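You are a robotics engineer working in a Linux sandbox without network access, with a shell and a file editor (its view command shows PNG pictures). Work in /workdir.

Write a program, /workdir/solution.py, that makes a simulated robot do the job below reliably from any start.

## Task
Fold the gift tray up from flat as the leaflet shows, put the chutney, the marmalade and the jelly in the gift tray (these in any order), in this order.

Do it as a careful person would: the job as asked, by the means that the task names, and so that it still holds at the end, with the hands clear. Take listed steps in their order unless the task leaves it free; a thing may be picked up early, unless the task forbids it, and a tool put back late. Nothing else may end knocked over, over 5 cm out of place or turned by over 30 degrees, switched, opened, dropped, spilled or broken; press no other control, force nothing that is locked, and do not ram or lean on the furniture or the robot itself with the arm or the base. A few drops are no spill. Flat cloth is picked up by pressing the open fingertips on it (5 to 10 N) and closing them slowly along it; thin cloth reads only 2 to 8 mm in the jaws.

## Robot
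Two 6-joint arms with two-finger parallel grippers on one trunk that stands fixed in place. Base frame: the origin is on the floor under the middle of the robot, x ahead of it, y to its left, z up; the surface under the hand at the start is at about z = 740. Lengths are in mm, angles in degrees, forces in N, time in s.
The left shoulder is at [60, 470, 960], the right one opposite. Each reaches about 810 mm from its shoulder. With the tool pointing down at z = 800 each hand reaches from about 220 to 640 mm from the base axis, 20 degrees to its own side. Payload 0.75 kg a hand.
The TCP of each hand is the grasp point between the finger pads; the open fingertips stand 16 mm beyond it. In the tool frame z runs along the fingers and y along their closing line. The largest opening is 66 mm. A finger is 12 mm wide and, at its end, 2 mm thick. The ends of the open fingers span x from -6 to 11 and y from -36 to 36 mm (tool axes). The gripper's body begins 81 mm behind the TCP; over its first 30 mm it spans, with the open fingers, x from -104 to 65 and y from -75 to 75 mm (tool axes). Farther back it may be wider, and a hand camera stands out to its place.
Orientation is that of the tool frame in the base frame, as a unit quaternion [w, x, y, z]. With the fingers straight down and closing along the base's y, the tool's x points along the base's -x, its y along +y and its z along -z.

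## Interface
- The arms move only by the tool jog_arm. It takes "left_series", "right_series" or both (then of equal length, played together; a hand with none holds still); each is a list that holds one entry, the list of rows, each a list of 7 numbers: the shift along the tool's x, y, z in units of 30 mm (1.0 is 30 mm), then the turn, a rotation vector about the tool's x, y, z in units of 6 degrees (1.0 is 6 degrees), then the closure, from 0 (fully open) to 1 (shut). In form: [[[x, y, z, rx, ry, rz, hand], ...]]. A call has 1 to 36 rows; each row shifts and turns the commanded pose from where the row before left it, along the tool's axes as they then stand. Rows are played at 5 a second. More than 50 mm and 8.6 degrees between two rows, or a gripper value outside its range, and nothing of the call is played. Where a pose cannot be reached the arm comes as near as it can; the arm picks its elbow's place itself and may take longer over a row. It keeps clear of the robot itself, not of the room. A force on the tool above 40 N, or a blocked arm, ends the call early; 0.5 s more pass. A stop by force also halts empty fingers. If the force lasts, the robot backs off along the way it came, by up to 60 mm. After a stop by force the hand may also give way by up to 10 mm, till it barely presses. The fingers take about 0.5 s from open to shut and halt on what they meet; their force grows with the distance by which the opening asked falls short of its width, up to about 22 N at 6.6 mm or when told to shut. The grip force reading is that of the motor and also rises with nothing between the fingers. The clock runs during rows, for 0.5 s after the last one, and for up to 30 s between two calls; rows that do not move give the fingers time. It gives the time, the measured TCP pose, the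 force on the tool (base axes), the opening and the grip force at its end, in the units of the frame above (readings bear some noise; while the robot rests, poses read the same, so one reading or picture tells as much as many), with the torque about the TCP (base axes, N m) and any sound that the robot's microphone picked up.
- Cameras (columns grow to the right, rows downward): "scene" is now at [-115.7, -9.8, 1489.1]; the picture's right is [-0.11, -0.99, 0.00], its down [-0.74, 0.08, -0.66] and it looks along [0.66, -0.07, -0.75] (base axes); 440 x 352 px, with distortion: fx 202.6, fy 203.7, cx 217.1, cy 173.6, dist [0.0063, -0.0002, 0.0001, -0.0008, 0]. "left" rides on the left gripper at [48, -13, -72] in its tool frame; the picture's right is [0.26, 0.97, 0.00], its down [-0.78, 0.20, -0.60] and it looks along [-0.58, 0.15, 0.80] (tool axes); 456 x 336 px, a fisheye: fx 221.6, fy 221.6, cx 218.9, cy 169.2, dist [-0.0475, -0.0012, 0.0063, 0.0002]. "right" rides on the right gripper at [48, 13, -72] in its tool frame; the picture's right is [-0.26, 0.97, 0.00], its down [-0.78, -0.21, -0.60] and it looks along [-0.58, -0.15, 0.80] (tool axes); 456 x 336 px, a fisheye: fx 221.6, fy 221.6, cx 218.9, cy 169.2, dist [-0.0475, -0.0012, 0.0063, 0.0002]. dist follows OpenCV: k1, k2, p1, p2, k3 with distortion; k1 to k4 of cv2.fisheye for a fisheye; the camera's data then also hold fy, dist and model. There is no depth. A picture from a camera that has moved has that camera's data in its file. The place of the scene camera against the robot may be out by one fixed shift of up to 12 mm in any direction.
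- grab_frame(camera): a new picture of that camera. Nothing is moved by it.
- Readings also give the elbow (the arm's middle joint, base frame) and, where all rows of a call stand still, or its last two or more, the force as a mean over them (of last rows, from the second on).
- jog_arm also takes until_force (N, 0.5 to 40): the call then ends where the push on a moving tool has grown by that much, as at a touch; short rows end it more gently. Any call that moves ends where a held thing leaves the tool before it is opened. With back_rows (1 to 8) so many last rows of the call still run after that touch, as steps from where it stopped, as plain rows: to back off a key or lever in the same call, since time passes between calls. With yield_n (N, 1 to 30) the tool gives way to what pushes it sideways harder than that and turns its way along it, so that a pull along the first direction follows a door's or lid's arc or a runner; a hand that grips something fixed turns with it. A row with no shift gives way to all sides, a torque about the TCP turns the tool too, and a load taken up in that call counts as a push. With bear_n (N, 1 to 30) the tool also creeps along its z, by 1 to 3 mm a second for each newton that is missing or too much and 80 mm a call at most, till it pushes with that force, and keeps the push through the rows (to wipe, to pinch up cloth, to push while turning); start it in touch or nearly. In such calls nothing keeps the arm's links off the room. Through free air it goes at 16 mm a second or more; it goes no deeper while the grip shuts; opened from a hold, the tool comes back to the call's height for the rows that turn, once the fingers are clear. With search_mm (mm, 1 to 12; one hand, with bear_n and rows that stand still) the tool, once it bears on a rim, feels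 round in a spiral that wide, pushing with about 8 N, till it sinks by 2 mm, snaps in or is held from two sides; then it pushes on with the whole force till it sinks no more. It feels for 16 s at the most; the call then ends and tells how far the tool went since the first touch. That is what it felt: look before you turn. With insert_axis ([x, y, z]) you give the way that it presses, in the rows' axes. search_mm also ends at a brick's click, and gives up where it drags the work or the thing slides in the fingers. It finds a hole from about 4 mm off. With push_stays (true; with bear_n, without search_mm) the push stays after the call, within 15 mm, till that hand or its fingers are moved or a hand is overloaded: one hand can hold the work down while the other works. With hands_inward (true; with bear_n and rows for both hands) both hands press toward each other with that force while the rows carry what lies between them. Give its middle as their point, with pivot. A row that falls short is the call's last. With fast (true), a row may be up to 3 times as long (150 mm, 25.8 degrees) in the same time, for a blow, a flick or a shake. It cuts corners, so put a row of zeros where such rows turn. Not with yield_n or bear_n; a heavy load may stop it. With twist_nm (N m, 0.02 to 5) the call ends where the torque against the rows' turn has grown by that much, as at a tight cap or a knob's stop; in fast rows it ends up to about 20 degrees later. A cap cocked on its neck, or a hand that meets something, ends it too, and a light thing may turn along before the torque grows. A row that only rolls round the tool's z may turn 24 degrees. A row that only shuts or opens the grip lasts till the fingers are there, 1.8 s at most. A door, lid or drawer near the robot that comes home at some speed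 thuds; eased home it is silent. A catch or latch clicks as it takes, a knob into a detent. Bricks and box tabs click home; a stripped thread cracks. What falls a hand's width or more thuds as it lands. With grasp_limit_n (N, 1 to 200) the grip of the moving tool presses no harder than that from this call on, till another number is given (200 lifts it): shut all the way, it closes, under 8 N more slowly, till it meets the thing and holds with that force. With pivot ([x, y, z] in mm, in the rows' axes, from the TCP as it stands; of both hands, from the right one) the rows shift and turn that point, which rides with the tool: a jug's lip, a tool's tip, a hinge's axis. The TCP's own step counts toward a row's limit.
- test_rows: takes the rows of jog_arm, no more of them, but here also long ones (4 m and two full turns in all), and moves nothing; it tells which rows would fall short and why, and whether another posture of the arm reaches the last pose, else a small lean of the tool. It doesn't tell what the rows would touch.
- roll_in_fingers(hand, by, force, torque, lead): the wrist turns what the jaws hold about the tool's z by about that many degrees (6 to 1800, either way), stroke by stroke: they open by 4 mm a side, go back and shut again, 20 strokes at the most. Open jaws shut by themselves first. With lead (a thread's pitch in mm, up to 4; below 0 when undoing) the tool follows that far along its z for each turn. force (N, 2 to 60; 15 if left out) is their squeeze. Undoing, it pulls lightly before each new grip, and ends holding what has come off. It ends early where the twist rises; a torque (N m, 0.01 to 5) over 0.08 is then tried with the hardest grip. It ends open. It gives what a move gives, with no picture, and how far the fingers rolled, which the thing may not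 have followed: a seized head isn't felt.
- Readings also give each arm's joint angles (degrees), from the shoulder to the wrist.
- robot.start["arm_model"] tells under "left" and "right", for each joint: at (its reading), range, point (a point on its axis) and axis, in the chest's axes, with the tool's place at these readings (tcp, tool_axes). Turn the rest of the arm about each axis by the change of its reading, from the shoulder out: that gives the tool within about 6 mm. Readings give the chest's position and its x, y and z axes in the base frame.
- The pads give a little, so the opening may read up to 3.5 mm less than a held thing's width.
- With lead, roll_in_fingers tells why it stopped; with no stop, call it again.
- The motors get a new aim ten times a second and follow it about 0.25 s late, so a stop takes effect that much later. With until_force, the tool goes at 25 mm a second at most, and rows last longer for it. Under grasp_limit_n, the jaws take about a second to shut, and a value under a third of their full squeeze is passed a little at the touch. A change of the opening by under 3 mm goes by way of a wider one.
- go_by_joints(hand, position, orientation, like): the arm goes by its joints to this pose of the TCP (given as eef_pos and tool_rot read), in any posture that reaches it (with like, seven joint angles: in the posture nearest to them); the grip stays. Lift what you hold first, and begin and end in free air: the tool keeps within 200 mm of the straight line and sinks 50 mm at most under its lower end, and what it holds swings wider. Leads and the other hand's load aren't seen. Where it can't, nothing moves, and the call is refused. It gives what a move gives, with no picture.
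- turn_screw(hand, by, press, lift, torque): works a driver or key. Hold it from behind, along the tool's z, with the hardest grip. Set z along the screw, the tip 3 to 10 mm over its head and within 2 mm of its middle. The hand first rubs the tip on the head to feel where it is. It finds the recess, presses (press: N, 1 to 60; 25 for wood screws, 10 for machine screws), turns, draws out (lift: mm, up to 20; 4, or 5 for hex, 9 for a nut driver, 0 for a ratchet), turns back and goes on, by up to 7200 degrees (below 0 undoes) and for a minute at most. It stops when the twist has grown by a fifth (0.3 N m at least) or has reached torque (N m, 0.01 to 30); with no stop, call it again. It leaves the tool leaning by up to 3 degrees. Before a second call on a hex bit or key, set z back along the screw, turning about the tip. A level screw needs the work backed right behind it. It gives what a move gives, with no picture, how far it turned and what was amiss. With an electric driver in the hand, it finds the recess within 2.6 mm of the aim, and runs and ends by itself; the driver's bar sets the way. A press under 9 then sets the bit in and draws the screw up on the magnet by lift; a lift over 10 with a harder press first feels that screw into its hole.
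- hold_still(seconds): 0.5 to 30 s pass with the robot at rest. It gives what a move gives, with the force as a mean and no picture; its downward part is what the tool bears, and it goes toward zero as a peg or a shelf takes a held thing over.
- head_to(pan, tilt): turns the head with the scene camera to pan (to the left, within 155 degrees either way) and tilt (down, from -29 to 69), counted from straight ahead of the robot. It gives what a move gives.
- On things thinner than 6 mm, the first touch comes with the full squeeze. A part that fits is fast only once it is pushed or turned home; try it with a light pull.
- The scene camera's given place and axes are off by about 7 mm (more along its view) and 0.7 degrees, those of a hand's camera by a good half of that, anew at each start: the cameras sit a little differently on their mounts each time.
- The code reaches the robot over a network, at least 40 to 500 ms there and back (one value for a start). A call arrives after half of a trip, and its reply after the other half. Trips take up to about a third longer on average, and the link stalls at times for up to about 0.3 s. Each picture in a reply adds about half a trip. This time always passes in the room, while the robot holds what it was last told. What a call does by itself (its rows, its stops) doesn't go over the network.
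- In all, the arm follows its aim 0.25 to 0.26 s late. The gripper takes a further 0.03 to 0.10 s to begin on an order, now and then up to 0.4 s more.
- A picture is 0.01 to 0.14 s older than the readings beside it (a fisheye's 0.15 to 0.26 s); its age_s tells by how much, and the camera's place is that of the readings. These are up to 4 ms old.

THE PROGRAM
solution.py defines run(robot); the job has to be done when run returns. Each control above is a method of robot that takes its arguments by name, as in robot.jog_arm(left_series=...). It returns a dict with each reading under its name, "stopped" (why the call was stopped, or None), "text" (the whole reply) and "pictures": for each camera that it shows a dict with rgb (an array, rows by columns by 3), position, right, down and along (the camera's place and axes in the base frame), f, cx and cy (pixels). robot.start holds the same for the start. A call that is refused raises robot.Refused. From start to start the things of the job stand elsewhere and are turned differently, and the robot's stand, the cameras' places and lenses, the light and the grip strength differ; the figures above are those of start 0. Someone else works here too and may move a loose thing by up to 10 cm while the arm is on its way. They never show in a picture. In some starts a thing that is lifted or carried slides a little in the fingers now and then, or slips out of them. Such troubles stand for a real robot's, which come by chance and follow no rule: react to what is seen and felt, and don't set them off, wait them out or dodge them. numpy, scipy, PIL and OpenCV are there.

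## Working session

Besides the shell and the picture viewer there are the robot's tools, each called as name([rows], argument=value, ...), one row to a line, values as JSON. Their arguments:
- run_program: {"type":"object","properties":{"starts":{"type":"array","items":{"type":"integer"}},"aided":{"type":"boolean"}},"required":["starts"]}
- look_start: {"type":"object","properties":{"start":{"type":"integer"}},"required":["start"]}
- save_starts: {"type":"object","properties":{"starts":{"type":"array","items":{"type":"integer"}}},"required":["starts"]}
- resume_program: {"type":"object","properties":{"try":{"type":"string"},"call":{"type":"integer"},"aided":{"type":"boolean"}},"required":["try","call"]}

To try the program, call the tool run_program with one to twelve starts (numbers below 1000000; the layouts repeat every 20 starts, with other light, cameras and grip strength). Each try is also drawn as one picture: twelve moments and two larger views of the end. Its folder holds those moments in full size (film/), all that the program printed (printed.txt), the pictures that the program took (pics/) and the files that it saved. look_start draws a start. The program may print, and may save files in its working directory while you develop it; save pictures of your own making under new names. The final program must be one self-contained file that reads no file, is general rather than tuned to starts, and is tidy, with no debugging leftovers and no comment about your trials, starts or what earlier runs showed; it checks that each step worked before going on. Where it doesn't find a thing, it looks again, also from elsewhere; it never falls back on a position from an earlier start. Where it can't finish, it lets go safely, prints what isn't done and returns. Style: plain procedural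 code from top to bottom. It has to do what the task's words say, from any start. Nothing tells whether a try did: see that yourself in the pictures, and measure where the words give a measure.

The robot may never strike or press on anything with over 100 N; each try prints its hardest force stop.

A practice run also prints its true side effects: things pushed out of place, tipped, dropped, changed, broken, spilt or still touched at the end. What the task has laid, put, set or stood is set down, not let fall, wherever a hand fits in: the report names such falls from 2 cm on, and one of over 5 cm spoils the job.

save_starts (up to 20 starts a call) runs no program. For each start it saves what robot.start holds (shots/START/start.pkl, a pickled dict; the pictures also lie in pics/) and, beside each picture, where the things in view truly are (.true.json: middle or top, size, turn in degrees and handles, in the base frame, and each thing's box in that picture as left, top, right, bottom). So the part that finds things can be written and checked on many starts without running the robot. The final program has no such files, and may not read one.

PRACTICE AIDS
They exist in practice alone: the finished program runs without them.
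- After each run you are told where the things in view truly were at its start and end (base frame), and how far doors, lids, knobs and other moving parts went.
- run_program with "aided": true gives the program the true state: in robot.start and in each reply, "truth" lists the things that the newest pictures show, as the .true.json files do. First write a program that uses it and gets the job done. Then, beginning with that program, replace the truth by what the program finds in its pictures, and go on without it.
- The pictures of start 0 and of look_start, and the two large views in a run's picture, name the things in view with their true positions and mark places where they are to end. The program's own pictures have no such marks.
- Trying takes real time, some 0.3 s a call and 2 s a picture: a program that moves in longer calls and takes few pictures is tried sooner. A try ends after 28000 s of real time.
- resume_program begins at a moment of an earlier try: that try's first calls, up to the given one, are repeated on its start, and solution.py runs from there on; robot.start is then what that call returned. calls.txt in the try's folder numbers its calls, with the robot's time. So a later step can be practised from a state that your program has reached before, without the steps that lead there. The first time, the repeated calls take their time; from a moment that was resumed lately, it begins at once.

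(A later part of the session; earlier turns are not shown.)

```bash
cd /workdir; sed -n 520,1040p final.py
```

```text
    face = np.sign(np.where(MARKS[:, 5], np.sum(lifted * normals, 1), np.sum(across * (camera[0] - points), 1)))
    pixels = pixels + face[:, None] * lifted
    mask = silhouette(picture, camera, angles).astype(np.float32)
    free = np.all([sample(mask, pixels + beyond) < 0.2 for beyond in (2.5 * normals, 5 * normals, 2.5 * normals + 8 * outward)], 0)
    steps = np.arange(-reach - 4, reach + 5)
    lines = pixels[:, None] + steps[None, :, None] * normals[:, None]
    lit = cv2.erode(sample(picture["light"], lines), np.ones((1, 9), np.uint8)) > 0.4
    drop = cv2.filter2D(sample(picture["pink"], lines), -1, vec(0.2, 0.4, 0.4, 0, -0.4, -0.4, -0.2)[None])
    score = np.where(lit & (np.abs(steps) <= reach), drop * (1 - 0.3 * np.abs(steps) / reach), 0)
    best = np.clip(np.argmax(score, 1), 1, len(steps) - 2)
    before, peak, after = [drop[np.arange(len(best)), best + i] for i in (-1, 0, 1)]
    offset = steps[best] + np.clip(0.5 * (after - before) / np.maximum(2 * peak - before - after, 1e-3), -1, 1)
    seen = free & (score.max(1) > 0.25)
    return {"marks": MARKS[seen], "face": face[seen], "normals": normals[seen], "visible": np.sum(seen | free & lit[:, reach + 4]),
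            "pixels": (pixels + offset[:, None] * normals)[seen]}


def outline_errors(picture, camera, angles, found):
    points, frames = mark_points(found["marks"], angles)
    points = points + CARD / 2 * found["face"][:, None] * np.cross(frames[:, 1], frames[:, 2])
    return np.sum((project(picture, camera, points) - found["pixels"]) * found["normals"], 1)


def fit_outline(picture, camera, angles, doubt, reaches):
    """Camera pose (tray axes) and crease angles that lay the model on the picture; doubt: how far each may be off."""
    def unpack(x):
        x = x * doubt
        return (camera[0] + x[:3], from_rotvec(np.radians(x[3:6])) @ camera[1]), angles + x[6:]

    x = np.zeros(len(doubt))
    for reach in reaches:
        found = outline_matches(picture, *unpack(x), reach)
        for _ in range(3):
            error = outline_errors(picture, *unpack(x), found)
            J = np.array([(outline_errors(picture, *unpack(x + 0.01 * e), found) - error) / 0.01 if d else 0 * error
                          for e, d in zip(np.eye(len(x)), doubt)]).T
            weight = 1 / (1 + (error / (0.3 * reach)) ** 2) / (0.3 * reach) ** 2
            x = x - np.linalg.solve(J.T @ (J * weight[:, None]) + np.eye(len(x)), J.T @ (weight * error) + x)
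    good = np.sum(np.abs(outline_errors(picture, *unpack(x), found)) < 1.5)
    return {"camera": unpack(x)[0], "angles": unpack(x)[1], "good": good, "share": good / max(found["visible"], 1)}


# ---- Finding the tray and the jars

JAR_RADIUS, LID_RADIUS, JAR_HEIGHT = 23.5, 22.3, 62.0
JARS = ("chutney", "marmalade", "jelly")
FINGER_EDGE = np.array([[-16.7, 33, -60.2], [-5, 33, 0], [4.9, 32.7, 0], [13.7, 52, -43.2]])


def at(x, y, z):
    """A point given in the tray's axes."""
    return world["origin"] + world["axes"] @ vec(x, y, z)


def facing(spin, lean_x=0.0, lean_y=0.0):
    """Tool axes: spun about the vertical, the body leaning toward the tray's x and y."""
    return world["axes"] @ rot("y", lean_x) @ rot("x", -lean_y) @ rot("z", spin) @ DOWN


def in_tray(point):
    return (point - world["origin"]) @ world["axes"]


def angle(*key):
    return world["angles"][CREASES.index(key)]


def walls_up():
    return max(angle("wall", sx) for sx in SIGNS) > 30


def expect(key, *angles):
    first = CREASES.index(key)
    world["angles"][first:first + len(angles)] = angles


def yaw_of(R):
    return np.degrees(np.arctan2(R[1, 0] - R[0, 1], R[0, 0] + R[1, 1]))


def grab(camera):
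    return add_colours(world["robot"].grab_frame(camera=camera)["pictures"][camera], world["casts"][camera])


def calibrate_camera(hand, picture):
    """The camera's pose on the gripper, from where the open fingers show in its picture."""
    tip, R = reading(hand)
    place, axes = camera_of(picture)
    camera = (R.T @ (place - tip), R.T @ axes)
    points, ways = [], []
    for sy in SIGNS:
        edge = FINGER_EDGE * [1, sy, 1]
        for a, b, n in zip(edge, edge[1:], (20, 8, 20)):
            points += [a + (b - a) * (i + 1) / (n + 1) for i in range(n)]
            ways += [sy * unit(b - a)] * n
    points = np.array(points)
    along = project(picture, camera, points + ways) - project(picture, camera, points)
    normals = along[:, ::-1] * [1, -1] / np.linalg.norm(along, axis=1, keepdims=True)
    best = np.zeros(3)
    for step, blur in ((2, 3), (0.6, 1.5), (0.15, 0.8)):
        light = cv2.GaussianBlur(np.clip(picture["light"], 0.25, 0.7), (0, 0), blur)
        shifts = best + step * np.mgrid[-6:7, -6:7, -6:7].reshape(3, -1).T
        pixels = project(picture, camera, points - shifts[:, None])
        contrast = sample(light, pixels + (blur + 0.7) * normals) - sample(light, pixels - (blur + 0.7) * normals)
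        best = shifts[np.argmax(contrast.mean(1))]
    arms[hand]["camera"] = (camera[0] + best, camera[1])


def hand_camera(hand):
    tip, R = true_pose(hand)
    return tip + R @ arms[hand]["camera"][0], R @ arms[hand]["camera"][1]


def hide_jars(picture, camera, feet):
    """Leave the jars out of what the picture tells about the card."""
    ring = [(JAR_RADIUS + 6) * rot("z", a)[0] + z * UP for a in range(0, 360, 20) for z in (0, JAR_HEIGHT + 4)]
    for foot in feet:
        seen = (foot + ring - camera[0]) @ camera[1]
        if seen[:, 2].min() > 0:
            hull = cv2.convexHull(to_pixels(picture, seen).astype(np.int32))
            for layer in ("light", "card"):
                cv2.fillConvexPoly(picture[layer], hull, 0)


def look(hand, creases=(), close=False):
    """Find the tray with a hand's camera: its place, its creases' angles, and the hand's true height and lean."""
    arm, picture, creases = arms[hand], grab(hand), creases or world["unsure"]
    if not close:
        height, *lean = np.median(arm["errors"], 0)
        correct(hand, height * UP, from_rotvec(lean))
    place, axes = hand_camera(hand)
    hide_jars(picture, (place, axes), world["jars"].values())
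    camera, angles = (in_tray(place), world["axes"].T @ axes), world["angles"]
    known = 1 / min(len(arm["errors"]) ** 2, 3 if creases and not walls_up() else 10)
    doubt = vec(4, 4, 1, 0.2, 0.2, 0.5) if close else vec(10, 10, 10 * known, 3 * known, 3 * known, 3)

    def fit_from(camera, start):
        loose = [0 if key[0] != "wall" and a > 70 else 12 if key in creases else 0 if abs(a) < 3 else 1.5 for key, a in zip(CREASES, start)]
        fit = fit_outline(picture, camera, start, np.r_[doubt, loose], (20, 12, 8, 5, 3, 3)[close:])
        possible = fit["angles"][:2].min() > -10
        return {**fit, "merit": possible * fit["good"] * fit["share"] ** 2 * (1 if start is angles else 0.85)}

    guesses = [(camera, angles)]
    if not close:
        guesses.append((search_place(picture, camera, angles, (16, 8, 4, 2)), angles))
    if creases:
        guesses.append(search_creases(picture, *guesses[-1], 2 * creases))
    fit = max((fit_from(*guess) for guess in guesses), key=lambda fit: fit["merit"])
    points, share = (20, 0.4) if apart(fit["camera"][0], camera[0]) < 8 and len(world["seated"]) == 2 else (30, 0.6)
    if fit["good"] < points or fit["share"] < share:
        raise Trouble(f"the {hand} camera doesn't make out the tray")
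    R = fit["camera"][1] @ arm["camera"][1].T
    tip = fit["camera"][0] - R @ arm["camera"][0]
    read_tip, read_R = reading(hand)
    if "yaw" in world and len(arm["spins"]) < 7:
        arm["spins"].append(np.clip(world["yaw"] - yaw_of(read_R @ R.T), -7, 7))
    axes = rot("z", yaw_of(read_R @ R.T) + np.median(arm["spins"] or [0]))
    shift, twist = (TABLE + tip[2] - read_tip[2]) * UP, axes @ R @ read_R.T
    world.update(origin=read_tip + shift - axes @ tip, axes=axes, angles=fit["angles"])
    for key in creases:
        if key[0] == "ear":
            expect(key, measure_ear(picture, fit["camera"], fit["angles"], key))
    arm["errors"] = [np.r_[shift[2], to_rotvec(twist)]] + [error for error in arm["errors"] if error.any()]
    correct(hand, shift, twist)
    return fit


def from_above(picture, camera, image, xs, ys, z):
    """A layer of the picture, laid on a level plane: rows by x, columns by y."""
    grid = np.stack(np.meshgrid(xs, ys, [z], indexing="ij"), -1)[:, :, 0]
    return sample(image, project(picture, camera, grid))


def fit_tray(picture, origin, R):
    """From a guess, how well the tray stands out in a picture of the scene camera, and its origin and axes."""
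    place, axes = camera_of(picture)
    camera = search_place(picture, ((place - origin) @ R, R.T @ axes), world["angles"], (16, 8, 4))
    camera = fit_outline(picture, camera, world["angles"], np.r_[40, 40, 6, 0.5, 0.5, 4, np.zeros(len(CREASES))], (5, 3, 3))["camera"]
    mask = silhouette(picture, camera, world["angles"])
    core, ring = cv2.erode(mask, np.ones((3, 3))) > 0, cv2.dilate(mask, np.ones((11, 11))) > mask
    card = (picture["pink"] > 0.55) & (picture["light"] > 0.25)
    score = np.mean(card[core]) - np.mean(picture["card"][ring] > 0) if core.sum() > 700 else 0
    sights = (vec([0, 100, 0], [0, -100, 0]) - camera[0]) @ camera[1] @ axes.T
    left, right = place + sights * (TABLE - place[2]) / sights[:, 2:]
    return score, (left + right) / 2, rot("z", np.degrees(np.arctan2(right[0] - left[0], left[1] - right[1])))


def find_tray(picture):
    """The best fit of the tray, from its last known place and from the large pink patches not far from it."""
    xs, ys = np.arange(200, 760, 4.0), np.arange(-560, 560, 4.0)
    card = from_above(picture, camera_of(picture), picture["card"], xs, ys, TABLE) > 0
    _, labels, stats, _ = cv2.connectedComponentsWithStats(cv2.morphologyEx(np.uint8(card), cv2.MORPH_OPEN, np.ones((5, 5))))
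    guesses = [(world["origin"], world["axes"])] if "origin" in world else []
    for label in 1 + np.argsort(-stats[1:, cv2.CC_STAT_AREA])[:3]:
        i, j = np.nonzero(labels == label)
        middle, along = vec(xs[i].mean(), ys[j].mean(), TABLE), np.linalg.eigh(np.cov(i, j))[1][:, 1]
        if apart(middle, world.get("origin", middle)) < 180:
            guesses.append((middle, rot("z", np.degrees(np.arctan2(along[1], along[0])) % 180 - 90)))
    return max((fit_tray(picture, *guess) for guess in guesses), key=lambda fit: fit[0], default=(0, None, None))


def find_table_edge(picture):
    """How far ahead the table begins: the first dark line on the way from the tray to the robot."""
    xs = np.arange(world["origin"][0], 190, -2.0)
    light = from_above(picture, camera_of(picture), picture["light"], xs, np.arange(-280, 280, 8.0), TABLE) + 0.02
    fall = np.median(light[6:] / light[:-6], axis=1)
    first = np.argmax(np.r_[fall[:-1] < 0.85, True])
    return xs[first + np.argmin(fall[first:first + 6]) + 3]


def lid_colour(picture, name):
    red, blue = picture["red"], picture["blue"]
    depth, steps, hue = {"chutney": (red, (0.22, 0.37, 0.55, 1.2), ramp(blue, 0.0, 0.12) * ramp(blue - 0.4 * red, 0.32, 0.2)),
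                         "marmalade": (red - 0.3 * blue, (0.07, 0.2, 0.32, 0.8), ramp(blue, 0.14, 0.06) * ramp(red + 0.6 * blue, 0.65, 0.5)),
                         "jelly": (blue - 0.25 * picture["light"], (0.12, 0.21, 0.33, 0.8), ramp(blue - red, 0.03, 0.15) * ramp(red, -0.1, 0.0))}[name]
    return (np.interp(depth, steps, (0, 0.6, 1, 1.8)) * hue * ramp(picture["light"], 0.2, 0.3)).astype(np.float32)


def find_lid(picture, camera, name, xs, ys):
    """Where on a grid a disc of the lid's colour stands out most, its last known place being favoured, and how well."""
    colour = from_above(picture, camera, lid_colour(picture, name), xs, ys, TABLE + JAR_HEIGHT)
    n = int(45 / (xs[1] - xs[0]))
    x, y = np.mgrid[-n:n + 1, -n:n + 1] * (xs[1] - xs[0])
    spots = [np.hypot(x, y) < LID_RADIUS] + [np.hypot(x - 37 * np.cos(a), y - 37 * np.sin(a)) < 8 for a in np.arange(12) * np.pi / 6]
    disc, *ring = [cv2.filter2D(colour, -1, spot / spot.sum()) for spot in spots]
    score = disc - np.maximum(np.mean(ring, 0), np.minimum(ring[:6], ring[6:]).max(0))
    last = world["jars"].get(name, 0 * UP)
    i, j = np.unravel_index(np.argmax(score + 0.12 * (np.hypot(xs[:, None] - last[0], ys - last[1]) < 50)), score.shape)
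    return vec(xs[i], ys[j], TABLE), score[i, j]


def edge_strength(picture, camera, points, across):
    """How much the colour changes across these points."""
    inside, outside = [sample(picture["tones"], project(picture, camera, points + s * across)) for s in SIGNS]
    return np.sqrt(np.minimum(np.linalg.norm(inside - outside, axis=2), 0.8))


def fit_lid(picture, camera, foot, lower=6):
    """Lay an upright jar's rim on the picture's colour edges; gives the jar's foot and how clearly the rim is seen."""
    ways = np.array([rot("z", a)[0] for a in range(0, 360, 8)])
    weight = np.where(ways @ (camera[0] - foot) < JAR_RADIUS, 1, 0.3)
    for step, blur, levels in ((2.0, 1.8, lower // 2), (0.6, 1.2, 3)):
        feet = foot + step * np.mgrid[-6:7, -6:7, -levels:4].reshape(3, -1).T
        clearness = edge_strength(picture, camera, feet[:, None] + JAR_HEIGHT * UP + LID_RADIUS * ways, blur * ways) @ weight / weight.sum()
        foot = feet[np.argmax(clearness)]
    return foot, clearness.max()


def fit_heading(picture, camera, colour, middle, heading, step, n):
    """The best place near this one for a jar lying with its lid this way: by its outline, its lid's colour and its dark neck."""
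    axis, sight = rot("z", heading)[:, 0], camera[0] - middle
    side = unit(np.cross(axis, sight))

    def radial(degrees):
        return np.cos(np.radians(degrees)) * np.cross(side, axis) + np.sin(np.radians(degrees)) * side

    marks = [(along, 22.5, a, 0) for along in (-24, -18, -12, -6, 0, 21, 25, 29) for a in (-81, 81)]
    marks += [(19, LID_RADIUS, a, -1) for a in range(-60, 61, 12)]
    marks += [(along, r, a + 180 * (sight @ axis / along > 1), np.sign(along)) for along, r in ((-29, 20.5), (30.5, 22)) for a in range(-75, 76, 15)]
    along, r, a, end = np.array(marks).T[..., None]
    ways = np.where(end, np.cross(radial(a + 90), sight), radial(a))
    ways *= (1 + step / 2) / np.linalg.norm(ways, axis=1, keepdims=True)
    middles = (middle + step * np.mgrid[-n:n + 1, -n:n + 1, 0:1].reshape(3, -1).T)[:, None]
    band = radial(np.linspace(-52, 52, 7)[:, None])
    lid, neck, label = [project(picture, camera, middles + s * axis + radius * band) for s, radius in ((25, 22), (14, 19), (-12, 23))]
    darker = (sample(picture["tones"], label) - sample(picture["tones"], neck))[..., 0].mean(1)
    score = edge_strength(picture, camera, middles + along * axis + r * radial(a), ways).mean(1)
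    score += 0.3 * np.minimum(sample(colour, lid) - 0.6, 0).mean(1) + 0.2 * np.minimum(darker - 0.5, 0)
    return score.max(), middles[np.argmax(score), 0], heading


def fit_lying(picture, camera, name, near):
    """Lay a jar on its side on the picture; gives how clearly it is seen, its middle, and the heading of its lid."""
    colour = lid_colour(picture, name)
    fits = [fit_heading(picture, camera, colour, near + JAR_RADIUS * UP, heading, 3, 18) for heading in range(0, 360, 12)]
    fits = [fit_heading(picture, camera, colour, middle, heading + turn, 1.2, 4)
            for _, middle, heading in sorted(fits, key=lambda fit: fit[0])[-5:] for turn in range(-8, 9, 4)]
    return max(fits, key=lambda fit: fit[0])


def look_at_jar(hand, name):
    """Find a jar, upright or lying, with a hand's camera; gives how far it is from where it was thought to be."""
    picture, camera, near = grab(hand), hand_camera(hand), world["jars"][name]
    rest, fits = copy.deepcopy(picture), []
    while len(fits) < 3 and all(clearness < 0.6 for _, clearness in fits):
        foot, score = find_lid(rest, camera, name, near[0] + np.arange(-120, 121, 2.0), near[1] + np.arange(-120, 121, 2.0))
        fits.append(fit_lid(picture, camera, foot + 4 * unit((foot - camera[0]) * [1, 1, 0])) if score > 0.15 else (foot, 0))
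        hide_jars(rest, camera, [foot])
    foot, clearness = max(fits, key=lambda fit: fit[1])
    lying, middle, heading = fit_lying(picture, camera, name, on_table(fits[0][0])) if clearness < 0.7 else (0, None, None)
    if lying > max(0.48, clearness - 0.08):
        world["jars"][name], world["lying"][name] = on_table(middle), rot("z", heading)[:, 0]
    elif clearness > 0.45:
        world["jars"][name] = on_table(foot)
        world["lying"].pop(name, None)
        correct(hand, arms[hand]["shift"] + (TABLE - foot[2]) * UP, arms[hand]["twist"])
    else:
        raise Trouble(f"the {hand} camera doesn't see the {name}")
    return apart(world["jars"][name], near)


def find_jars(picture):
    feet, camera = {}, camera_of(picture)
    for name in ("jelly", "chutney", "marmalade"):
        foot, score = find_lid(picture, camera, name, np.arange(world["edge"] - 15, 760, 3.0), np.arange(-620, 620, 3.0))
        if score > 0.35:
            feet[name] = foot + 7 * unit((foot - camera[0]) * [1, 1, 0])
            hide_jars(picture, camera, [feet[name]])
    return feet


# ---- Common moves

def route(hand, tip, R, gap=66):
    """The legs to a pose, by way of a height that clears the jars and the wrist's mid-range."""
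    here, here_R = arms[hand]["goal"]
    start, end = [vec(point[0], point[1], max(point[2], TABLE + 105)) for point in (here, tip)]
    halfway = [to((start + end) / 2, DOWN, gap)] if abs(yaw_of(R @ DOWN) - yaw_of(here_R @ DOWN)) > 120 else []
    return [to(push=0 * UP, rows=3 if arms[hand]["push"].any() else 1), to(start, step=15),
            *halfway, to(end, R, gap), to(tip, step=15), to(rows=2)]


def route_aside(hand):
    return route(hand, vec(300, 430 * SIDE[hand], 960), DOWN)


def hover(hand, tip, R):
    """Go to a pose over the tray and find the tray from there."""
    origin, axes = world["origin"], world["axes"]
    move(hand, *route(hand, tip, R))
    look(hand)
    if np.linalg.norm(world["origin"] - origin) > 45 or abs(yaw_of(axes.T @ world["axes"])) > 12:
        raise Trouble("the tray has been moved")


def touch(hand, tip, force):
    """Lower the fingertips on what lies at this point, take that for their true height, and press."""
    move(hand, to(tip + 3 * UP, step=4), to(tip - 2 * UP, push=-6 * UP, rows=4), to())
    above = true_pose(hand)[0][2] - tip[2]
    if above > 12:
        raise Trouble(f"something is under the {hand} hand")
    if above > -5:
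        correct(hand, arms[hand]["shift"] - above * UP, arms[hand]["twist"])
        rest_at(hand, tip)
    move(hand, to(tip, push=-force * UP, rows=2))


def hold(hand, x, y, force, lean_x=0, lean_y=30):
    """Press the card to the table with closed fingers."""
    R = within_reach(hand, at(x, y, 0), rot("y", lean_x) @ rot("x", -lean_y * SIDE[hand]) @ DOWN)
    hover(hand, at(x, y, 75), R)
    move(hand, to(at(x, y, 60), within_reach(hand, at(x, y, 0), R), 0, rows=3), to(at(x, y, 15), step=12))
    touch(hand, at(x, y, CARD), force)


def over_end(hand):
    """The pose over the hand's end of the tray from which its camera sees all of the card."""
    return at(0, 190 * SIDE[hand], 85), facing(-90 * SIDE[hand])


def inspect(hand, creases=()):
    """Let the tray go and measure these creases."""
    move_both({hand: route(hand, *over_end(hand)), OTHER[hand]: route_aside(OTHER[hand])})
    world.pop("yaw", None)
    look(hand, creases)


def lower_jar(hand, expected):
    """Lower a held jar in small steps till it is felt to stand, which is expected with the fingertips at this height."""
    x, y, start = tip = arms[hand]["goal"][0]
    step, halts = np.clip(apart(tip, shoulder(hand)) ** 2 / 35000, 3.5, 8), 0
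    for z in np.arange(start - step, expected - 17, -step):
        before = true_pose(hand)[0][2]
        if not holds_jar(hand) or halts > (before > expected + 12):
            break
        move(hand, to(vec(x, y, z), step=4))
        halts += before - true_pose(hand)[0][2] < 0.55 * step
    rest_at(hand, vec(x, y, true_pose(hand)[0][2]))
    move(hand, to())


def let_go():
    """After a mishap: ease off, set a held jar down, open the fingers unless one would be driven into the table, and rise."""
    for hand in HANDS:
        take_stock(hand)
        if holds_jar(hand):
            lower_jar(hand, TABLE + 20)
        if abs(arms[hand]["goal"][1][2, 1]) < 0.3 or width(hand) > 30:
            jaws(hand, 66)
    for hand in sorted(HANDS, key=width, reverse=True):
        move(hand, *route(hand, *arms[hand]["goal"])[:2])


# ---- Handling the jars

def grip_point(foot, R):
    return foot + 46 * UP + 12 * R[:, 2]


def view_point(hand, foot, R):
    """Where the fingertips are just clear of a jar's lid and the camera is high enough to see it."""
    return grip_point(foot, R) + max(42, 67 - R[2] @ arms[hand]["camera"][0]) * UP


def others(name):
    return [foot for other, foot in world["jars"].items() if other != name]


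def wall_distance(point):
    """How far a point is from the line of the tray's walls, seen from above; below zero inside."""
    beyond = np.abs(in_tray(point)[:2]) - [61, 116]
    return np.linalg.norm(np.maximum(beyond, 0)) + min(beyond.max(), 0)


def best_grip(hand, name, foot, lean):
    """Cost and tool axes of the best spin for holding a jar here: in reach, the fingers and the camera clear."""
    grips = []
    for spin in range(-75, 76, 15):
        R = rot("z", bearing(hand, foot) + spin) @ rot("y", -lean) @ DOWN
        fingers, camera = [foot + 38 * s * R[:, 1] for s in SIGNS], grip_point(foot, R) + R @ vec(55, 0, -90)
        gaps = [apart(part, other) - JAR_RADIUS - 12 for part in fingers + [camera] * (lean > 25) for other in others(name)]
        gaps += [abs(wall_distance(finger)) - 8 for finger in fingers if walls_up()]
        spare = ease(hand, grip_point(foot, R), R)
        fouls = lean > 45 and min(wall_distance(foot), wall_distance(camera), *[apart(camera, other) - JAR_RADIUS for other in others(name)]) < 45
        grips.append((abs(spin) / 10 + 2 * max(0, 15 - min(gaps)) + max(0, 35 - spare) / 5 + 1000 * (spare < 10 or fouls), R))
    return min(grips, key=lambda grip: grip[0])


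def plan_carry(name, spot):
    """The hand, and its axes at the jar and at the spot, for moving a jar upright; None if out of reach."""
    plans = []
    for hand in HANDS:
        for lean in range(0, 70, 5):
            (cost, R), (spot_cost, spot_R) = [best_grip(hand, name, foot, lean) for foot in (world["jars"][name], spot)]
            plans.append((cost + spot_cost + abs(lean - 15) / 5 + 4 * max(0, lean - 45), hand, R, spot_R))
    cost, *plan = min(plans, key=lambda plan: plan[0])
    return plan if cost < 1000 else None


def check_grip(hand, name):
    if not holds_jar(hand):
        # It counts as fallen over till it is seen to stand.
        world["jars"][name] = on_table(true_pose(hand)[0])
        world["lying"].setdefault(name, rot("z", bearing(hand, world["jars"][name]))[:, 0])
        raise Trouble(f"the {name} is not in the {hand} hand")


def pick_up(hand, name, R):
    move(hand, *route(hand, view_point(hand, world["jars"][name], R) + 13 * UP, R))
    look_at_jar(hand, name)
    for _ in range(4):
        if spare_reach(hand, grip_point(world["jars"][name], R), R) < 3:
            raise Trouble(f"the {name} is too far off for this grip")
        move(hand, to(view_point(hand, world["jars"][name], R), step=15), to(rows=2))
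        settle(hand, within=2)
        if look_at_jar(hand, name) < 6:
            break
    if name in world["lying"]:
        raise Trouble(f"the {name} lies on its side")
    tip = grip_point(world["jars"][name], R)
    move(hand, to(tip + 36 * UP, rows=2), to(tip, step=8), to())
    jaws(hand, 0)
    check_grip(hand, name)


def carry(hand, name, spot, R):
    """Carry the held jar to over a spot, just so high that it clears what is in its way even if it slides in the fingers."""
    tip, start_R = arms[hand]["goal"]
    start = tip - grip_point(0, start_R)
    parts = np.linspace(0, 1, 2 + int(apart(start, spot) / 18))
    feet = [on_table(start + t * (spot - start)) for t in parts]
    turns = [start_R @ from_rotvec(t * to_rotvec(start_R.T @ R)) for t in parts]
    heights = []
    for foot, turn in zip(feet, turns):
        near_jar = any(apart(foot + s * turn[:, 1], other) < 57 for s in (-24, 0, 24) for other in others(name))
        near_wall = walls_up() and wall_distance(foot) < (50 if len(world["seated"]) == 2 else 150)
        heights.append(max(42, 82 * near_wall, 98 * near_jar))
    heights = [max(h - 1.2 * apart(foot, other) for h, other in zip(heights, feet)) for foot in feet]
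    move(hand, *[to(grip_point(foot + h * UP, turn), turn, step=22) for foot, turn, h in zip(feet, turns, heights)], to(rows=2))
    check_grip(hand, name)
    world["jars"][name] = fit_lid(grab(hand), hand_camera(hand), true_pose(hand)[0] - grip_point(0, R), lower=34)[0]
    arms[hand]["slip"] = max(0, (true_pose(hand)[0] - grip_point(world["jars"][name], R))[2])


def set_down(hand, name, spot):
    """Stand the held jar on a spot and let it go; tells whether the spot was free."""
    tip, R = arms[hand]["goal"]
    down, start = grip_point(spot, R), 22 + arms[hand]["slip"]
    move(hand, to(vec(down[0], down[1], tip[2]), step=12), to(down + start * UP, step=8), to())
    if true_pose(hand)[0][2] > down[2] + start + 14:
        move(hand, to(tip, step=12))
        return False
    lower_jar(hand, down[2])
    check_grip(hand, name)
    move(hand, to(gap=66, rows=3), to(rows=2), to(view_point(hand, spot, R) + 6 * UP, step=12), to(rows=2))
    world["jars"][name] = on_table(spot)
    return True


def lying_grip(name):
    """The hand, and its axes, for taking a lying jar across its body, leaning no more than the reach asks for."""
    place, axis = world["jars"][name], world["lying"][name]
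    hand = min(HANDS, key=lambda hand: apart(place, shoulder(hand)))
    outward = rot("z", bearing(hand, place))[:, 0]
    for lean in np.arange(0, 1, 0.04):
        z = unit(lean * outward - UP)
        y = unit(np.cross(axis if axis @ outward > 0 else -axis, z))
        R = np.c_[np.cross(y, z), y, z]
        if spare_reach(hand, place + 15 * UP, R) > 25:
            break
    return hand, R


def plan_turn(hand, name):
    """A free spot, and level axes there, with room on both sides for the hand to swing a jar upright."""
    plans = []
    for spot in free_spots(name, 10, 520)[::3]:
        for spin in (-90, -65, 65, 90):
            level = rot("z", bearing(hand, spot) + spin)
            swept = [spot + along * level[:, 0] for along in (-140, -70, 70, 140)]
            room = [apart(part, other) - 60 for part in swept for other in others(name)]
```

```bash
cd /workdir; sed -n 1040,1544p final.py
```

```text
            room = [apart(part, other) - 60 for part in swept for other in others(name)]
            room += [min(wall_distance(part) - 30, 520 - part[0]) for part in swept]
            spare = min(ease(hand, spot + 20 * UP, level @ rot("y", -lean) @ DOWN) for lean in (55, 10, -30))
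            plans.append((min(*room, 40) + 10 * min(spare, 22), spot, level))
    if not plans:
        raise Trouble(f"there is no free place for the {name}")
    return max(plans, key=lambda plan: plan[0])[1:]


def stand_up(name):
    """If a jar lies on its side, lay it on a free spot, take it again with the hand leaning to its lid, and swing it upright."""
    for _ in range(3):
        if name in world["lying"]:
            hand, R = lying_grip(name)
            move_both({hand: route(hand, world["jars"][name] + 80 * UP, R), OTHER[hand]: route_aside(OTHER[hand])})
            look_at_jar(hand, name)
    if name not in world["lying"]:
        return
    place, axis = world["jars"][name], world["lying"][name]

    def across(place, R, height=0):
        return place + (JAR_RADIUS + height) * UP + min(12, 20 - 35 * abs(R[2, 1])) * R[:, 2]

    def finger_room(place):
        return min([8] + [wall_distance(place + 36 * s * R[:, 1]) * np.sign(wall_distance(place)) for s in SIGNS if walls_up()])

    place = max((on_table(place + shift * R[:, 1]) for shift in (0, -8, 8, -16, 16)), key=finger_room)
    move(hand, to(across(place, R, 48), step=12), to(across(place, R), step=6), to())
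    jaws(hand, 0)
    check_grip(hand, name)
    spot, level = plan_turn(hand, name)
    lid_side = -np.sign(axis @ R[:, 0])
    leans = np.degrees(np.arcsin(lid_side * axis @ R[:, 2])), 12.5 - 42.5 * lid_side, 12.5 + 42.5 * lid_side
    laid, first, last = [level @ rot("y", -lean) @ DOWN for lean in leans]
    move(hand, *route(hand, across(spot, laid, 20), laid, 0), to(across(spot, laid, 1), step=5), to())
    move(hand, to(gap=66, rows=3), to(across(spot, first), first), to())
    jaws(hand, 0)
    check_grip(hand, name)
    move(hand, to(across(spot, first, 30), step=10), to(across(spot, last, 35), last), to())
    arms[hand]["slip"] = 0
    if not set_down(hand, name, spot - 15 * UP):
        raise Trouble(f"the {name} found no place to stand")
    del world["lying"][name]


def move_jar(name, spot, into_tray=False):
    """Stand a jar on a spot, or else back where it stood."""
    stand_up(name)
    plan = plan_carry(name, spot)
    if not plan:
        raise Trouble(f"the {name} is out of reach")
    hand, R, spot_R = plan
    slot = in_tray(spot)
    pick_up(hand, name, R)
    home = world["jars"][name]
    try:
        carry(hand, name, spot, spot_R)
        for _ in range(3 * into_tray):
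            look(hand)
            spot = at(*slot)
            if apart(spot, world["jars"][name]) < 25:
                break
            carry(hand, name, spot, spot_R)
        stands = set_down(hand, name, spot)
    except Trouble:
        check_grip(hand, name)
        take_stock(hand)
        stands = False
    if not stands:
        carry(hand, name, home, R)
        set_down(hand, name, home)
        raise Trouble(f"the {name} found no place to stand")
    look_at_jar(hand, name)


def is_packed(name):
    return wall_distance(world["jars"][name]) < -12 and name not in world["lying"]


def pack(name, y):
    """Stand a jar in the tray, at this place along it or as near as the other jars allow."""
    def merit(spot):
        return 5 * min([56] + [apart(spot, other) for other in others(name)]) - apart(spot, at(0, y, 0))

    if not is_packed(name):
        spot = max((at(across, along, CARD) for across in (0, -16, 16) for along in range(-72, 73, 6)), key=merit)
        # The flat grip that reaches a far jar doesn't fit into the tray, so such a jar is fetched first.
        if not plan_carry(name, spot):
            park(name)
        move_jar(name, spot, into_tray=True)
    return is_packed(name)


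# ---- Making room for the folding

def work_place():
    """Where both hands reach all of the card: with a strip of table before it or, where that is too far off, jutting out."""
    edge = world["origin"][0] - world["depth"]
    x = max(390, edge + 124) if world["edge"] < 303 else edge + 92
    return vec(x, 0.4 * (x - 390) + 5, TABLE)


def is_in_place():
    # A finger can't lift the card's edge where that lies flush with the table's.
    liftable = walls_up() or world["depth"] > 113 or 82 < world["depth"] < 100
    return liftable and apart(world["origin"], work_place()) < 25 and abs(yaw_of(world["axes"])) < 9


def slide_poses():
    """The tray's poses on its way to the work place."""
    origin, yaw = world["origin"], yaw_of(world["axes"])
    steps = 2 + int(max(apart(origin, work_place()) / 7, abs(yaw) / 2.5))
    return [(origin + t * (work_place() - origin), rot("z", (1 - t) * yaw)) for t in np.linspace(0, 1, steps)]


def is_in_the_way(feet, margin=0):
    """Whether the card or the hands would meet a jar at a place (or at each of many), in sliding the tray or in folding it."""
    poses = [(world["origin"], world["axes"])] if is_in_place() else slide_poses()
    zones = [(poses[-1], (189, 252)), (poses[-1], (64, 304))] + [(pose, size) for pose in poses for size in ((150, 215), (106, 264))]
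    return np.any([np.all(np.abs((feet - origin) @ axes)[..., :2] < vec(*size) + margin, -1) for (origin, axes), size in zones], 0)


def free_spots(name, margin, farthest):
    """Spots of bare table for a jar, beside the work place; the best come first."""
    feet, picture = world["jars"], world["view"]
    xs, ys = np.arange(max(world["edge"] + 50, 280), 760, 15), np.arange(min([-345] + [foot[1] for foot in feet.values()]), 480, 15)
    covered = from_above(picture, camera_of(picture), picture["pink"] * (picture["light"] > 0.5), xs, ys, TABLE).ravel() > 0.25
    grid = np.array([(x, y, TABLE) for x in xs for y in ys])
    clutter = grid[covered & ~is_in_the_way(grid, 25)]

    def cost(spot):
        stretch = min(apart(spot, shoulder(hand)) for hand in HANDS) - 550
        return apart(spot, feet[name]) + max(0, 350 - spot[0]) + 8 * np.sum(np.linalg.norm(clutter - spot, axis=1) < 120) + 5 * max(0, stretch)

    spots = grid[~is_in_the_way(grid, margin) & (grid[:, 0] < farthest)]
    return sorted((spot for spot in spots if all(apart(spot, other) > 65 + margin for other in others(name))), key=cost)


def park(name):
    """Stand a jar on the best free spot that is in reach."""
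    for spot in free_spots(name, 25, 640) + free_spots(name, 10, 690):
        if plan_carry(name, spot):
            return move_jar(name, spot)
    raise Trouble(f"there is no free place for the {name}")


def slide_tray():
    """Press on the card with both hands and slide it to the work place."""
    spots, views = {}, []
    for hand in HANDS:
        spots[hand] = vec(0, SIDE[hand] * (60 if walls_up() else np.clip(100 - SIDE[hand] * world["origin"][1], 90, 190)), 0)
        hold(hand, 0, spots[hand][1], 9, lean_y=17)
        views.append(np.r_[world["origin"], yaw_of(world["axes"])])
    *origin, yaw = np.mean(views, 0)
    world.update(origin=vec(*origin), axes=rot("z", yaw))
    poses, paths, ends = slide_poses(), {}, {}
    for hand in HANDS:
        tips = np.array([place + axes @ spots[hand] for place, axes in poses])
        tips += arms[hand]["goal"][0] - tips[0]
        upright = rot("x", -17 * SIDE[hand]) @ DOWN
        paths[hand] = [to(tip, within_reach(hand, tip, upright), push=-9 * UP + 1.5 * unit(tip - last)) for last, tip in zip(tips, tips[1:])]
        ends[hand] = tips[-1]
    for _ in range(4):
        move_both({hand: paths[hand] + [to()] for hand in HANDS})
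        short = {hand: (ends[hand] - true_pose(hand)[0]) * [1, 1, 0] for hand in HANDS}
        stretch = (short["left"] - short["right"]) * [0, 0.5, 0]
        short = {hand: short[hand] - SIDE[hand] * stretch for hand in HANDS}
        if max(np.linalg.norm(left) for left in short.values()) < 4:
            break
        paths = {hand: [to(arms[hand]["goal"][0] + short[hand], step=5)] for hand in HANDS}
    for hand in HANDS:
        rest_at(hand, vec(*true_pose(hand)[0][:2], ends[hand][2]))
    move_both({hand: [to(push=-9 * UP, rows=2)] for hand in HANDS})
    world.update(origin=work_place(), axes=np.eye(3))
    inspect("left")


def overview(source):
    """A picture of the whole table: from the head as it stands, from the head at this pan and tilt, or from this hand held high."""
    if source not in HANDS:
        if source:
            note(world["robot"].head_to(pan=source[0], tilt=source[1]))
        return grab("scene")
    move(source, *route(source, vec(220, 110 * SIDE[source], 1160), rot("z", -15 * SIDE[source]) @ rot("y", -16) @ DOWN))
    return grab(source)


def true_up(hand, picture, origin, axes):
    """Take a close look at the tray, and turn the camera of the hand's overview so that it shows the tray there."""
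    inspect(hand)
    move(hand, *route_aside(hand))
    close, far = [[unit(middle + y * R[:, 1] - picture["position"]) for y in (-100, 100)]
                  for middle, R in ((world["origin"], world["axes"]), (origin, axes))]
    turn = Rotation.align_vectors(close, far)[0]
    picture.update({key: turn.apply(picture[key]) for key in ("right", "down", "along")})


def survey():
    """Find the tray and the jars, looking from elsewhere if one is missing; small shifts are left to the hands' close looks."""
    missing = {"tray", *JARS}
    for source in (None, (0, 52), (25, 48), (-25, 48), *HANDS):
        # A jar that has been seen before is looked for again by the hand that takes it.
        if not missing or source in HANDS and missing <= set(world["jars"]):
            return
        picture = overview(source)
        score, origin, axes = find_tray(picture)
        if score < 0.55:
            continue
        if "origin" not in world or apart(origin, world["origin"]) > 35 or abs(yaw_of(axes.T @ world["axes"])) > 8:
            world.update(origin=origin, axes=axes)
        world["yaw"] = yaw_of(axes)
        if source in HANDS:
            true_up(source, picture, origin, axes)
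            origin = world["origin"]
        world.setdefault("edge", find_table_edge(picture))
        feet = {name: foot + world["origin"] - origin for name, foot in find_jars(picture).items()}
        for name, foot in feet.items():
            if all(apart(foot, known.get(name, 0 * UP)) > 25 for known in (world["jars"], world["sighted"])):
                world["jars"][name] = foot
        world["sighted"].update(feet)
        world.update(view=picture, depth=origin[0] - world["edge"])
        missing -= {"tray", *feet, *world["lying"]}
    if missing - set(world["jars"]):
        raise Trouble("the tray or a jar is not to be seen")


def look_round():
    move_both({hand: route_aside(hand) for hand in HANDS})
    for hand in HANDS:
        if np.abs(inverse(hand, *reading(hand)) - arms[hand]["q"]).max() > 1.5:
            command(hand, arms[hand]["command"])
    survey()


def make_room():
    """Clear the jars out of the way and bring the tray to the work place."""
    for _ in range(8):
        blocking = [name for name in JARS if is_in_the_way(world["jars"][name])]
        if blocking:
            park(max(blocking, key=lambda name: abs(world["jars"][name][1])))
        elif is_in_place():
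            return
        else:
            slide_tray()
            look_round()
    raise Trouble("there is no room to fold the tray")


# ---- Folding

def pad_at(x, y, z, side, R):
    """Where the open left hand has to be for the finger on that side of the tray to be at this point."""
    return at(x, y, z) + 33 * side * R[:, 1]


def finger_beside_edge(side, y, R, force):
    """Set the open left hand down with its outer finger on the table, just outside a long edge of the card."""
    hover("left", pad_at(104 * side, y, 70, side, R), R)
    move("left", to(pad_at(112 * side, y, 15, side, R), step=12), to(rows=2))
    look("left", close=True)
    touch("left", pad_at(109 * side, y, 0, side, R), force)


def loosen_wall(sx):
    """Break a long wall's crease: pin the wall down and lift the rest of the card by the opposite edge."""
    y = (0 if sx > 0 else 80) - world["origin"][1]
    if sx > 0:
        hold("right", 69, y - 30, 18, lean_x=np.interp(world["origin"][0], [415, 440], [6, -2]))
    else:
        hold("right", -np.clip(world["depth"] - 27, 63, 69), y - 30, 18, lean_x=-12)
    R = within_reach("left", at(10 - 70 * sx, y, 0), facing(90, -7 * sx))
    finger_beside_edge(-sx, y, R, 5)
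    inward = sx * world["axes"][:, 0]

    def edge(a, push, **pace):
        c, s = np.cos(np.radians(a)), np.sin(np.radians(a))
        force = push[0] * (c * inward - s * UP) + push[1] * (s * inward + c * UP)
        tip = pad_at(sx * (HALF_WIDTH - 163 * c), y, 163 * s, -sx, R)
        return to(tip, within_reach("left", tip + 19 * inward, R), push=force, **pace)

    move_both({"left": [edge(0, (5, -5), rows=4), edge(0, (7, -2.5), rows=6), edge(0, (7, -1), rows=3)],
               "right": [to(push=-18 * UP - 3 * inward, rows=10)]})
    move("left", edge(2, (7, 0.3), step=1.5), edge(6, (7, 0.6), step=3), *[edge(a, (6.5 + sx, 1.3), step=4) for a in (13, 25, 36, 46 - 4 * sx)], to())
    move("left", *[edge(a, (2.7, 1.2), step=6) for a in (35, 26, 18, 12)])
    move_both({"left": [to(push=0 * UP, rows=2), to(pad_at(-114 * sx, y, 22, -sx, R), rows=4)], "right": [to(push=-18 * UP, rows=2)]})
    expect(("wall", sx), 10)


def raise_wall(sx):
    """Sweep a long wall up and far over the floor, so that it springs back to upright."""
    y, lever = (80, 35) if sx > 0 else (35, 38)
    hold("right", 1 - 3 * sx, y - 77, 20, lean_x=0 if sx > 0 else 7, lean_y=32)
    R = within_reach("left", at(80 * sx, y, 0), facing(90, 10, 22) if sx > 0 else facing(82, -13, 18))
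    first = max(9, angle("wall", sx))
    finger_beside_edge(sx, y, R, 2)
    inward, overlap = -sx * world["axes"][:, 0], min(11, WALL * np.sin(np.radians(first)))

    def sweep(a, effort=1, rows=1):
        c, s = np.cos(np.radians(a)), np.sin(np.radians(a))
        out, z = (WALL * c + 1.5 * s - overlap / 3, WALL * s - overlap) if a < 72 else (lever * c + 1.5 * s, lever * s - 1.5 * c)
        force = (4.5 + 0.35 * max(0, a - 127)) * (s * inward + c * UP)
        return to(pad_at(sx * (HALF_WIDTH + out), y, z, sx, R), push=effort * force + 3 * max(0, 1 - a / 50) * inward, rows=rows)

    angles = np.r_[np.arange(first, 100, 6), np.arange(100, 164, 3), 163, 163]
    move("left", to(sweep(first)["tip"] - 8 * inward, push=0 * UP, rows=2, step=10), sweep(first, 0, rows=4))
    move_both({"left": [sweep(a) for a in angles],
               "right": [to(push=-22 * UP - 4 * np.sin(np.radians(max(a, 90))) * min(1, a / 50) * inward) for a in angles]})
    if true_pose("left")[0][2] > sweep(163)["tip"][2] + 7:
        move("left", sweep(163, 1.4, rows=4), to(rows=2))
    move("left", *[sweep(a, 0) for a in np.linspace(160, 90, 6)], to(pad_at(sx * (HALF_WIDTH + 17), y, 40, sx, R)))
    expect(("wall", sx), 85)
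    expect(("ear", sx, -1), -36, -36)
    world["swept"].add(sx)


def fold_ears(hand):
    """Sweep the two ears at the hand's end far in, so that they spring back to lie across the end."""
    sy = SIDE[hand]
    hold(OTHER[hand], 0, -20 * sy, 15)
    hover(hand, *over_end(hand))

    def sweep(sx, a, z=13, clear=0, step=8):
        along, off, lean = [np.interp(a, [-50, 0, 45, 90, 130, 170], values)
                            for values in ([40, 43, 42, 38, 34, 30], [12, 7, 8, 13, 17, 11], [3, 14, 16, 6, 0, 0])]
        c, s = np.cos(np.radians(a)), np.sin(np.radians(a))
        tip = at(sx * (62 - along * s + (off + clear) * c), sy * (EAR_CREASE + along * c + (off + clear) * s), z)
        return to(tip, within_reach(hand, tip, facing(0, sx * lean, sy * lean)), 0, step=step)

    for sx in (1, -1):
        if not ear_is_in(sx, sy):
            move(hand, sweep(sx, -50, 80, 8, 30), sweep(sx, -50, 14, 8, 12))
            move(hand, *[sweep(sx, a, np.interp(a, [45, 120], [14, 10])) for a in np.linspace(-50, 172, 21)], to())
            move(hand, *[sweep(sx, a) for a in np.linspace(156, 90, 5)], sweep(sx, 80, 80, 0, 12))
            expect(("ear", sx, sy), 88)
            # The sweep presses the long wall outward; nudge it upright again.
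            R = within_reach(hand, at(88 * sx, 100 * sy, 35), facing(0))
            move(hand, *[to(at(x * sx, 100 * sy, z), R, step=step) for x, z, step in ((90, 70, 25), (90, 35, 12), (66, 35, 5), (66, 35, 5), (80, 40, 8), (80, 80, 15))])


def ear_is_in(sx, sy):
    return angle("ear", sx, sy) > 70


def loosen_end(hand):
    """Break an end wall's crease: take the near wall and tip the tray up on that end."""
    sy = SIDE[hand]
    hover(hand, at(-35, 130 * sy, 90), facing(-90 * sy))
    grip, R, pivot = at(-59.5, 78 * sy, 7), facing(-90 * sy, 0, -10 * sy), at(0, HALF_LENGTH * sy, 0)
    move(hand, to(at(-63, 74 * sy, 64), R, 30, step=12), to(), to(grip, step=12), to(gap=0, rows=4), to(rows=2))

    def tip_up(a):
        turn = from_rotvec(-sy * np.radians(a) * world["axes"][:, 0])
        return to(pivot + turn @ (grip - pivot) + 7 * UP * min(1, a / 12), turn @ R)

    move(hand, *[tip_up(a) for a in np.linspace(0, 50, 13)], to())
    move(hand, *[tip_up(a) for a in np.linspace(50, 0, 11)], to(rows=2), to(gap=30, rows=3), to(at(-63, 74 * sy, 65), step=15))
    expect(("outer", sy), 20)


def roll_end(hand):
    """Push the end wall up, roll the inner wall over the ears, pinch the two and push the tabs into their slots."""
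    sy = SIDE[hand]
    hold(OTHER[hand], 0, -10 * sy, 16, lean_y=28)
    hover(hand, *over_end(hand))
    inward = -sy * world["axes"][:, 1]
    rest = vec(*[angle(name, sy) for name in END])

    def finger(out, z, gap=66, push=0 * UP, lean=0, **pace):
        """A leg for the finger nearer to the tray's middle."""
        R = facing(0, 0, sy * lean)
        return to(at(0, sy * (HALF_LENGTH + out), z) + sy * gap / 2 * R[:, 1], R, gap, push, **pace)

    def on_inner_wall(angles, along):
        turns = np.radians(np.cumsum(angles))
        return [WALL, RIM, along] @ np.c_[np.cos(turns), np.sin(turns)] + CARD / 2 * vec(np.sin(turns[2]), 1 - np.cos(turns[2]))

    if rest[1] + rest[2] < 40:
        move(hand, finger(108, 75, 20, step=15), finger(108, 14, 20, step=12))
        touch(hand, finger(108, 0, 20)["tip"], 0)
        legs = [finger(*on_inner_wall([a, min(5, a / 5), min(5, a / 5)], INNER + 1) + [6.6, -14], 20 if a < 45 else 66,
                       inward * min(3, 1.2 / np.sin(np.radians(a))), step=8) for a in np.linspace(10, 90, 17)]
        legs += [finger(-24, 68, 66, inward, step=4.5), finger(-24, 52, 46, -4 * UP, step=4.5), finger(-25, 40, 35, -3 * UP, step=4.5)]
    else:
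        # An end that has sprung back from an earlier roll needs the other finger behind its outer wall.
        z = np.clip(on_inner_wall(rest, 24)[1], 52, 62)
        legs = [finger(50, 105, 36, lean=40), finger(50, z, 36, lean=40, step=12), finger(-20, z, 36, inward, 40, step=6),
                finger(-26, 49, 35, inward - 3 * UP, 36, step=4.5)]
    world["clicks"] = 0
    move(hand, *legs, finger(-26, 32, 28, -4 * UP, step=4.5), finger(-25, 15, 28, -2.5 * UP, step=4.5), to())
    for gap in (6.5, 5, 3):
        # Closing on the way up lifts the tabs over the floor; sliding down pinched drags them into the slots.
        move(hand, finger(-20, 17, 22, 2 * UP, rows=2), finger(-14, 22, 16, 4 * UP, rows=2), finger(-8, 26, 10, 4 * UP, rows=2), to())
        if width(hand) > 16:
            break
        move(hand, to(gap=gap, push=0 * UP), to(rows=2))
        move(hand, finger(-3 - gap / 2, 12, gap, -12 * UP, rows=6), to(rows=2))
        rest_at(hand, finger(-3 - gap / 2, in_tray(true_pose(hand)[0])[2], gap)["tip"])
        move(hand, to(push=0 * UP, rows=2), finger(-23, 18, 28, rows=3), finger(-25, 15, 28))
        if world["clicks"]:
            break
    move(hand, finger(-30, 20, 40, rows=2), finger(-30, 60, 48, step=12))
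    expect(("outer", sy), *([90, 90, 90] if world["clicks"] else [50, 54, 45]))


def seat_end(hand):
    """Press on the rim over both tabs, so that they are home."""
    sy = SIDE[hand]
    R = within_reach(hand, at(0, 112 * sy, WALL), facing(-90 * sy))
    hover(hand, at(0, 115 * sy, 75), R)
    move(hand, to(at(0, 115 * sy, 56), step=7))
    settle(hand)
    move(hand, to(at(0, 115 * sy, 47), step=4), to(at(0, 115 * sy, 43), push=-18 * UP, rows=4), to(rows=2), to(at(0, 115 * sy, 60), push=0 * UP, rows=4))
    world["seated"].add(sy)


# ---- The job

def attempt(what, step):
    """Try a step till it tells that it is done, looking round before each try."""
    for tries in range(6):
        try:
            if tries:
                let_go()
            look_round()
            if step(tries):
                return
            print(f"{what}: not done yet")
        except (Trouble, world["robot"].Refused) as trouble:
            print(f"{what}: {trouble}")
    let_go()
    raise Trouble(f"could not {what}")


def fold(what, action, hand, creases, is_done):
    """One step of the folding, checked by measuring these creases with this hand's camera."""
    def step(tries):
        make_room()
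        if tries:
            inspect(hand, creases)
        world["unsure"] = []
        try:
            if not is_done():
                action()
                inspect(hand, creases)
        except Trouble:
            world["unsure"] = creases
            raise
        return is_done()

    if not is_done():
        attempt(what, step)


def fold_tray():
    walls = [("wall", sx) for sx in SIGNS]
    fold("loosen the far wall", lambda: loosen_wall(1), "left", walls[1:], lambda: angle("wall", 1) > 8)
    fold("loosen the near wall", lambda: loosen_wall(-1), "left", walls, lambda: angle("wall", -1) > 3)
    for sx, name in ((1, "far"), (-1, "near")):
        fold(f"raise the {name} wall", lambda: raise_wall(sx), "left", walls, lambda: sx in world["swept"] and angle("wall", sx) > 75)
    for hand, sy in SIDE.items():
        ears = [("ear", sx, sy) for sx in SIGNS]
        fold(f"fold the {hand} ears in", lambda: fold_ears(hand), hand, walls + ears, lambda: all(ear_is_in(sx, sy) for sx in SIGNS))
    for hand, sy in SIDE.items():
        end = [(name, sy) for name in END]
        world["clicks"] = 0
        fold(f"loosen the {hand} end", lambda: loosen_end(hand), hand, end[:1], lambda: angle("outer", sy) > 11)
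        fold(f"roll the {hand} end in", lambda: roll_end(hand), hand, end, lambda: world["clicks"] and angle("outer", sy) > 78)
        fold(f"seat the {hand} end", lambda: seat_end(hand), hand, end, lambda: sy in world["seated"] and angle("outer", sy) > 78)


def pack_jars():
    for _ in range(3):
        right, middle, left = sorted(JARS, key=lambda name: in_tray(world["jars"][name])[1])
        for name, y in ((middle, 0), (right, -66), (left, 66)):
            if not is_packed(name):
                with suppress(Trouble):
                    attempt(f"put the {name} in", lambda tries: pack(name, y))
        look_round()
        if all(is_packed(name) for name in JARS):
            return
    raise Trouble("not all jars stand in the tray")


def begin(robot):
    world.update(robot=robot, reply=robot.start, angles=np.zeros(len(CREASES)), unsure=[],
                 swept=set(), seated=set(), clicks=0, jars={}, sighted={}, lying={})
    world["casts"] = {camera: measure_cast(picture) for camera, picture in robot.start["pictures"].items()}
    for hand in HANDS:
        arms[hand] = {"command": reading(hand), "bias": np.zeros(6), "gap": 66.0,
                      "shift": np.zeros(3), "twist": np.eye(3), "errors": [np.zeros(4)], "spins": []}
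        calibrate_camera(hand, add_colours(robot.start["pictures"][hand], world["casts"][hand]))
    for hand in HANDS:
        take_stock(hand)


def run(robot):
    try:
        begin(robot)
        fold_tray()
        pack_jars()
        print("The tray is folded and holds the three jars.")
    except (Trouble, robot.Refused) as trouble:
        undone = ["folding the tray"] * (len(world["seated"]) < 2)
        undone += [f"putting the {name} in" for name in JARS if name not in world["jars"] or not is_packed(name)]
        print(f"Stopped: {trouble}. Not done: {', '.join(undone)}.")
```

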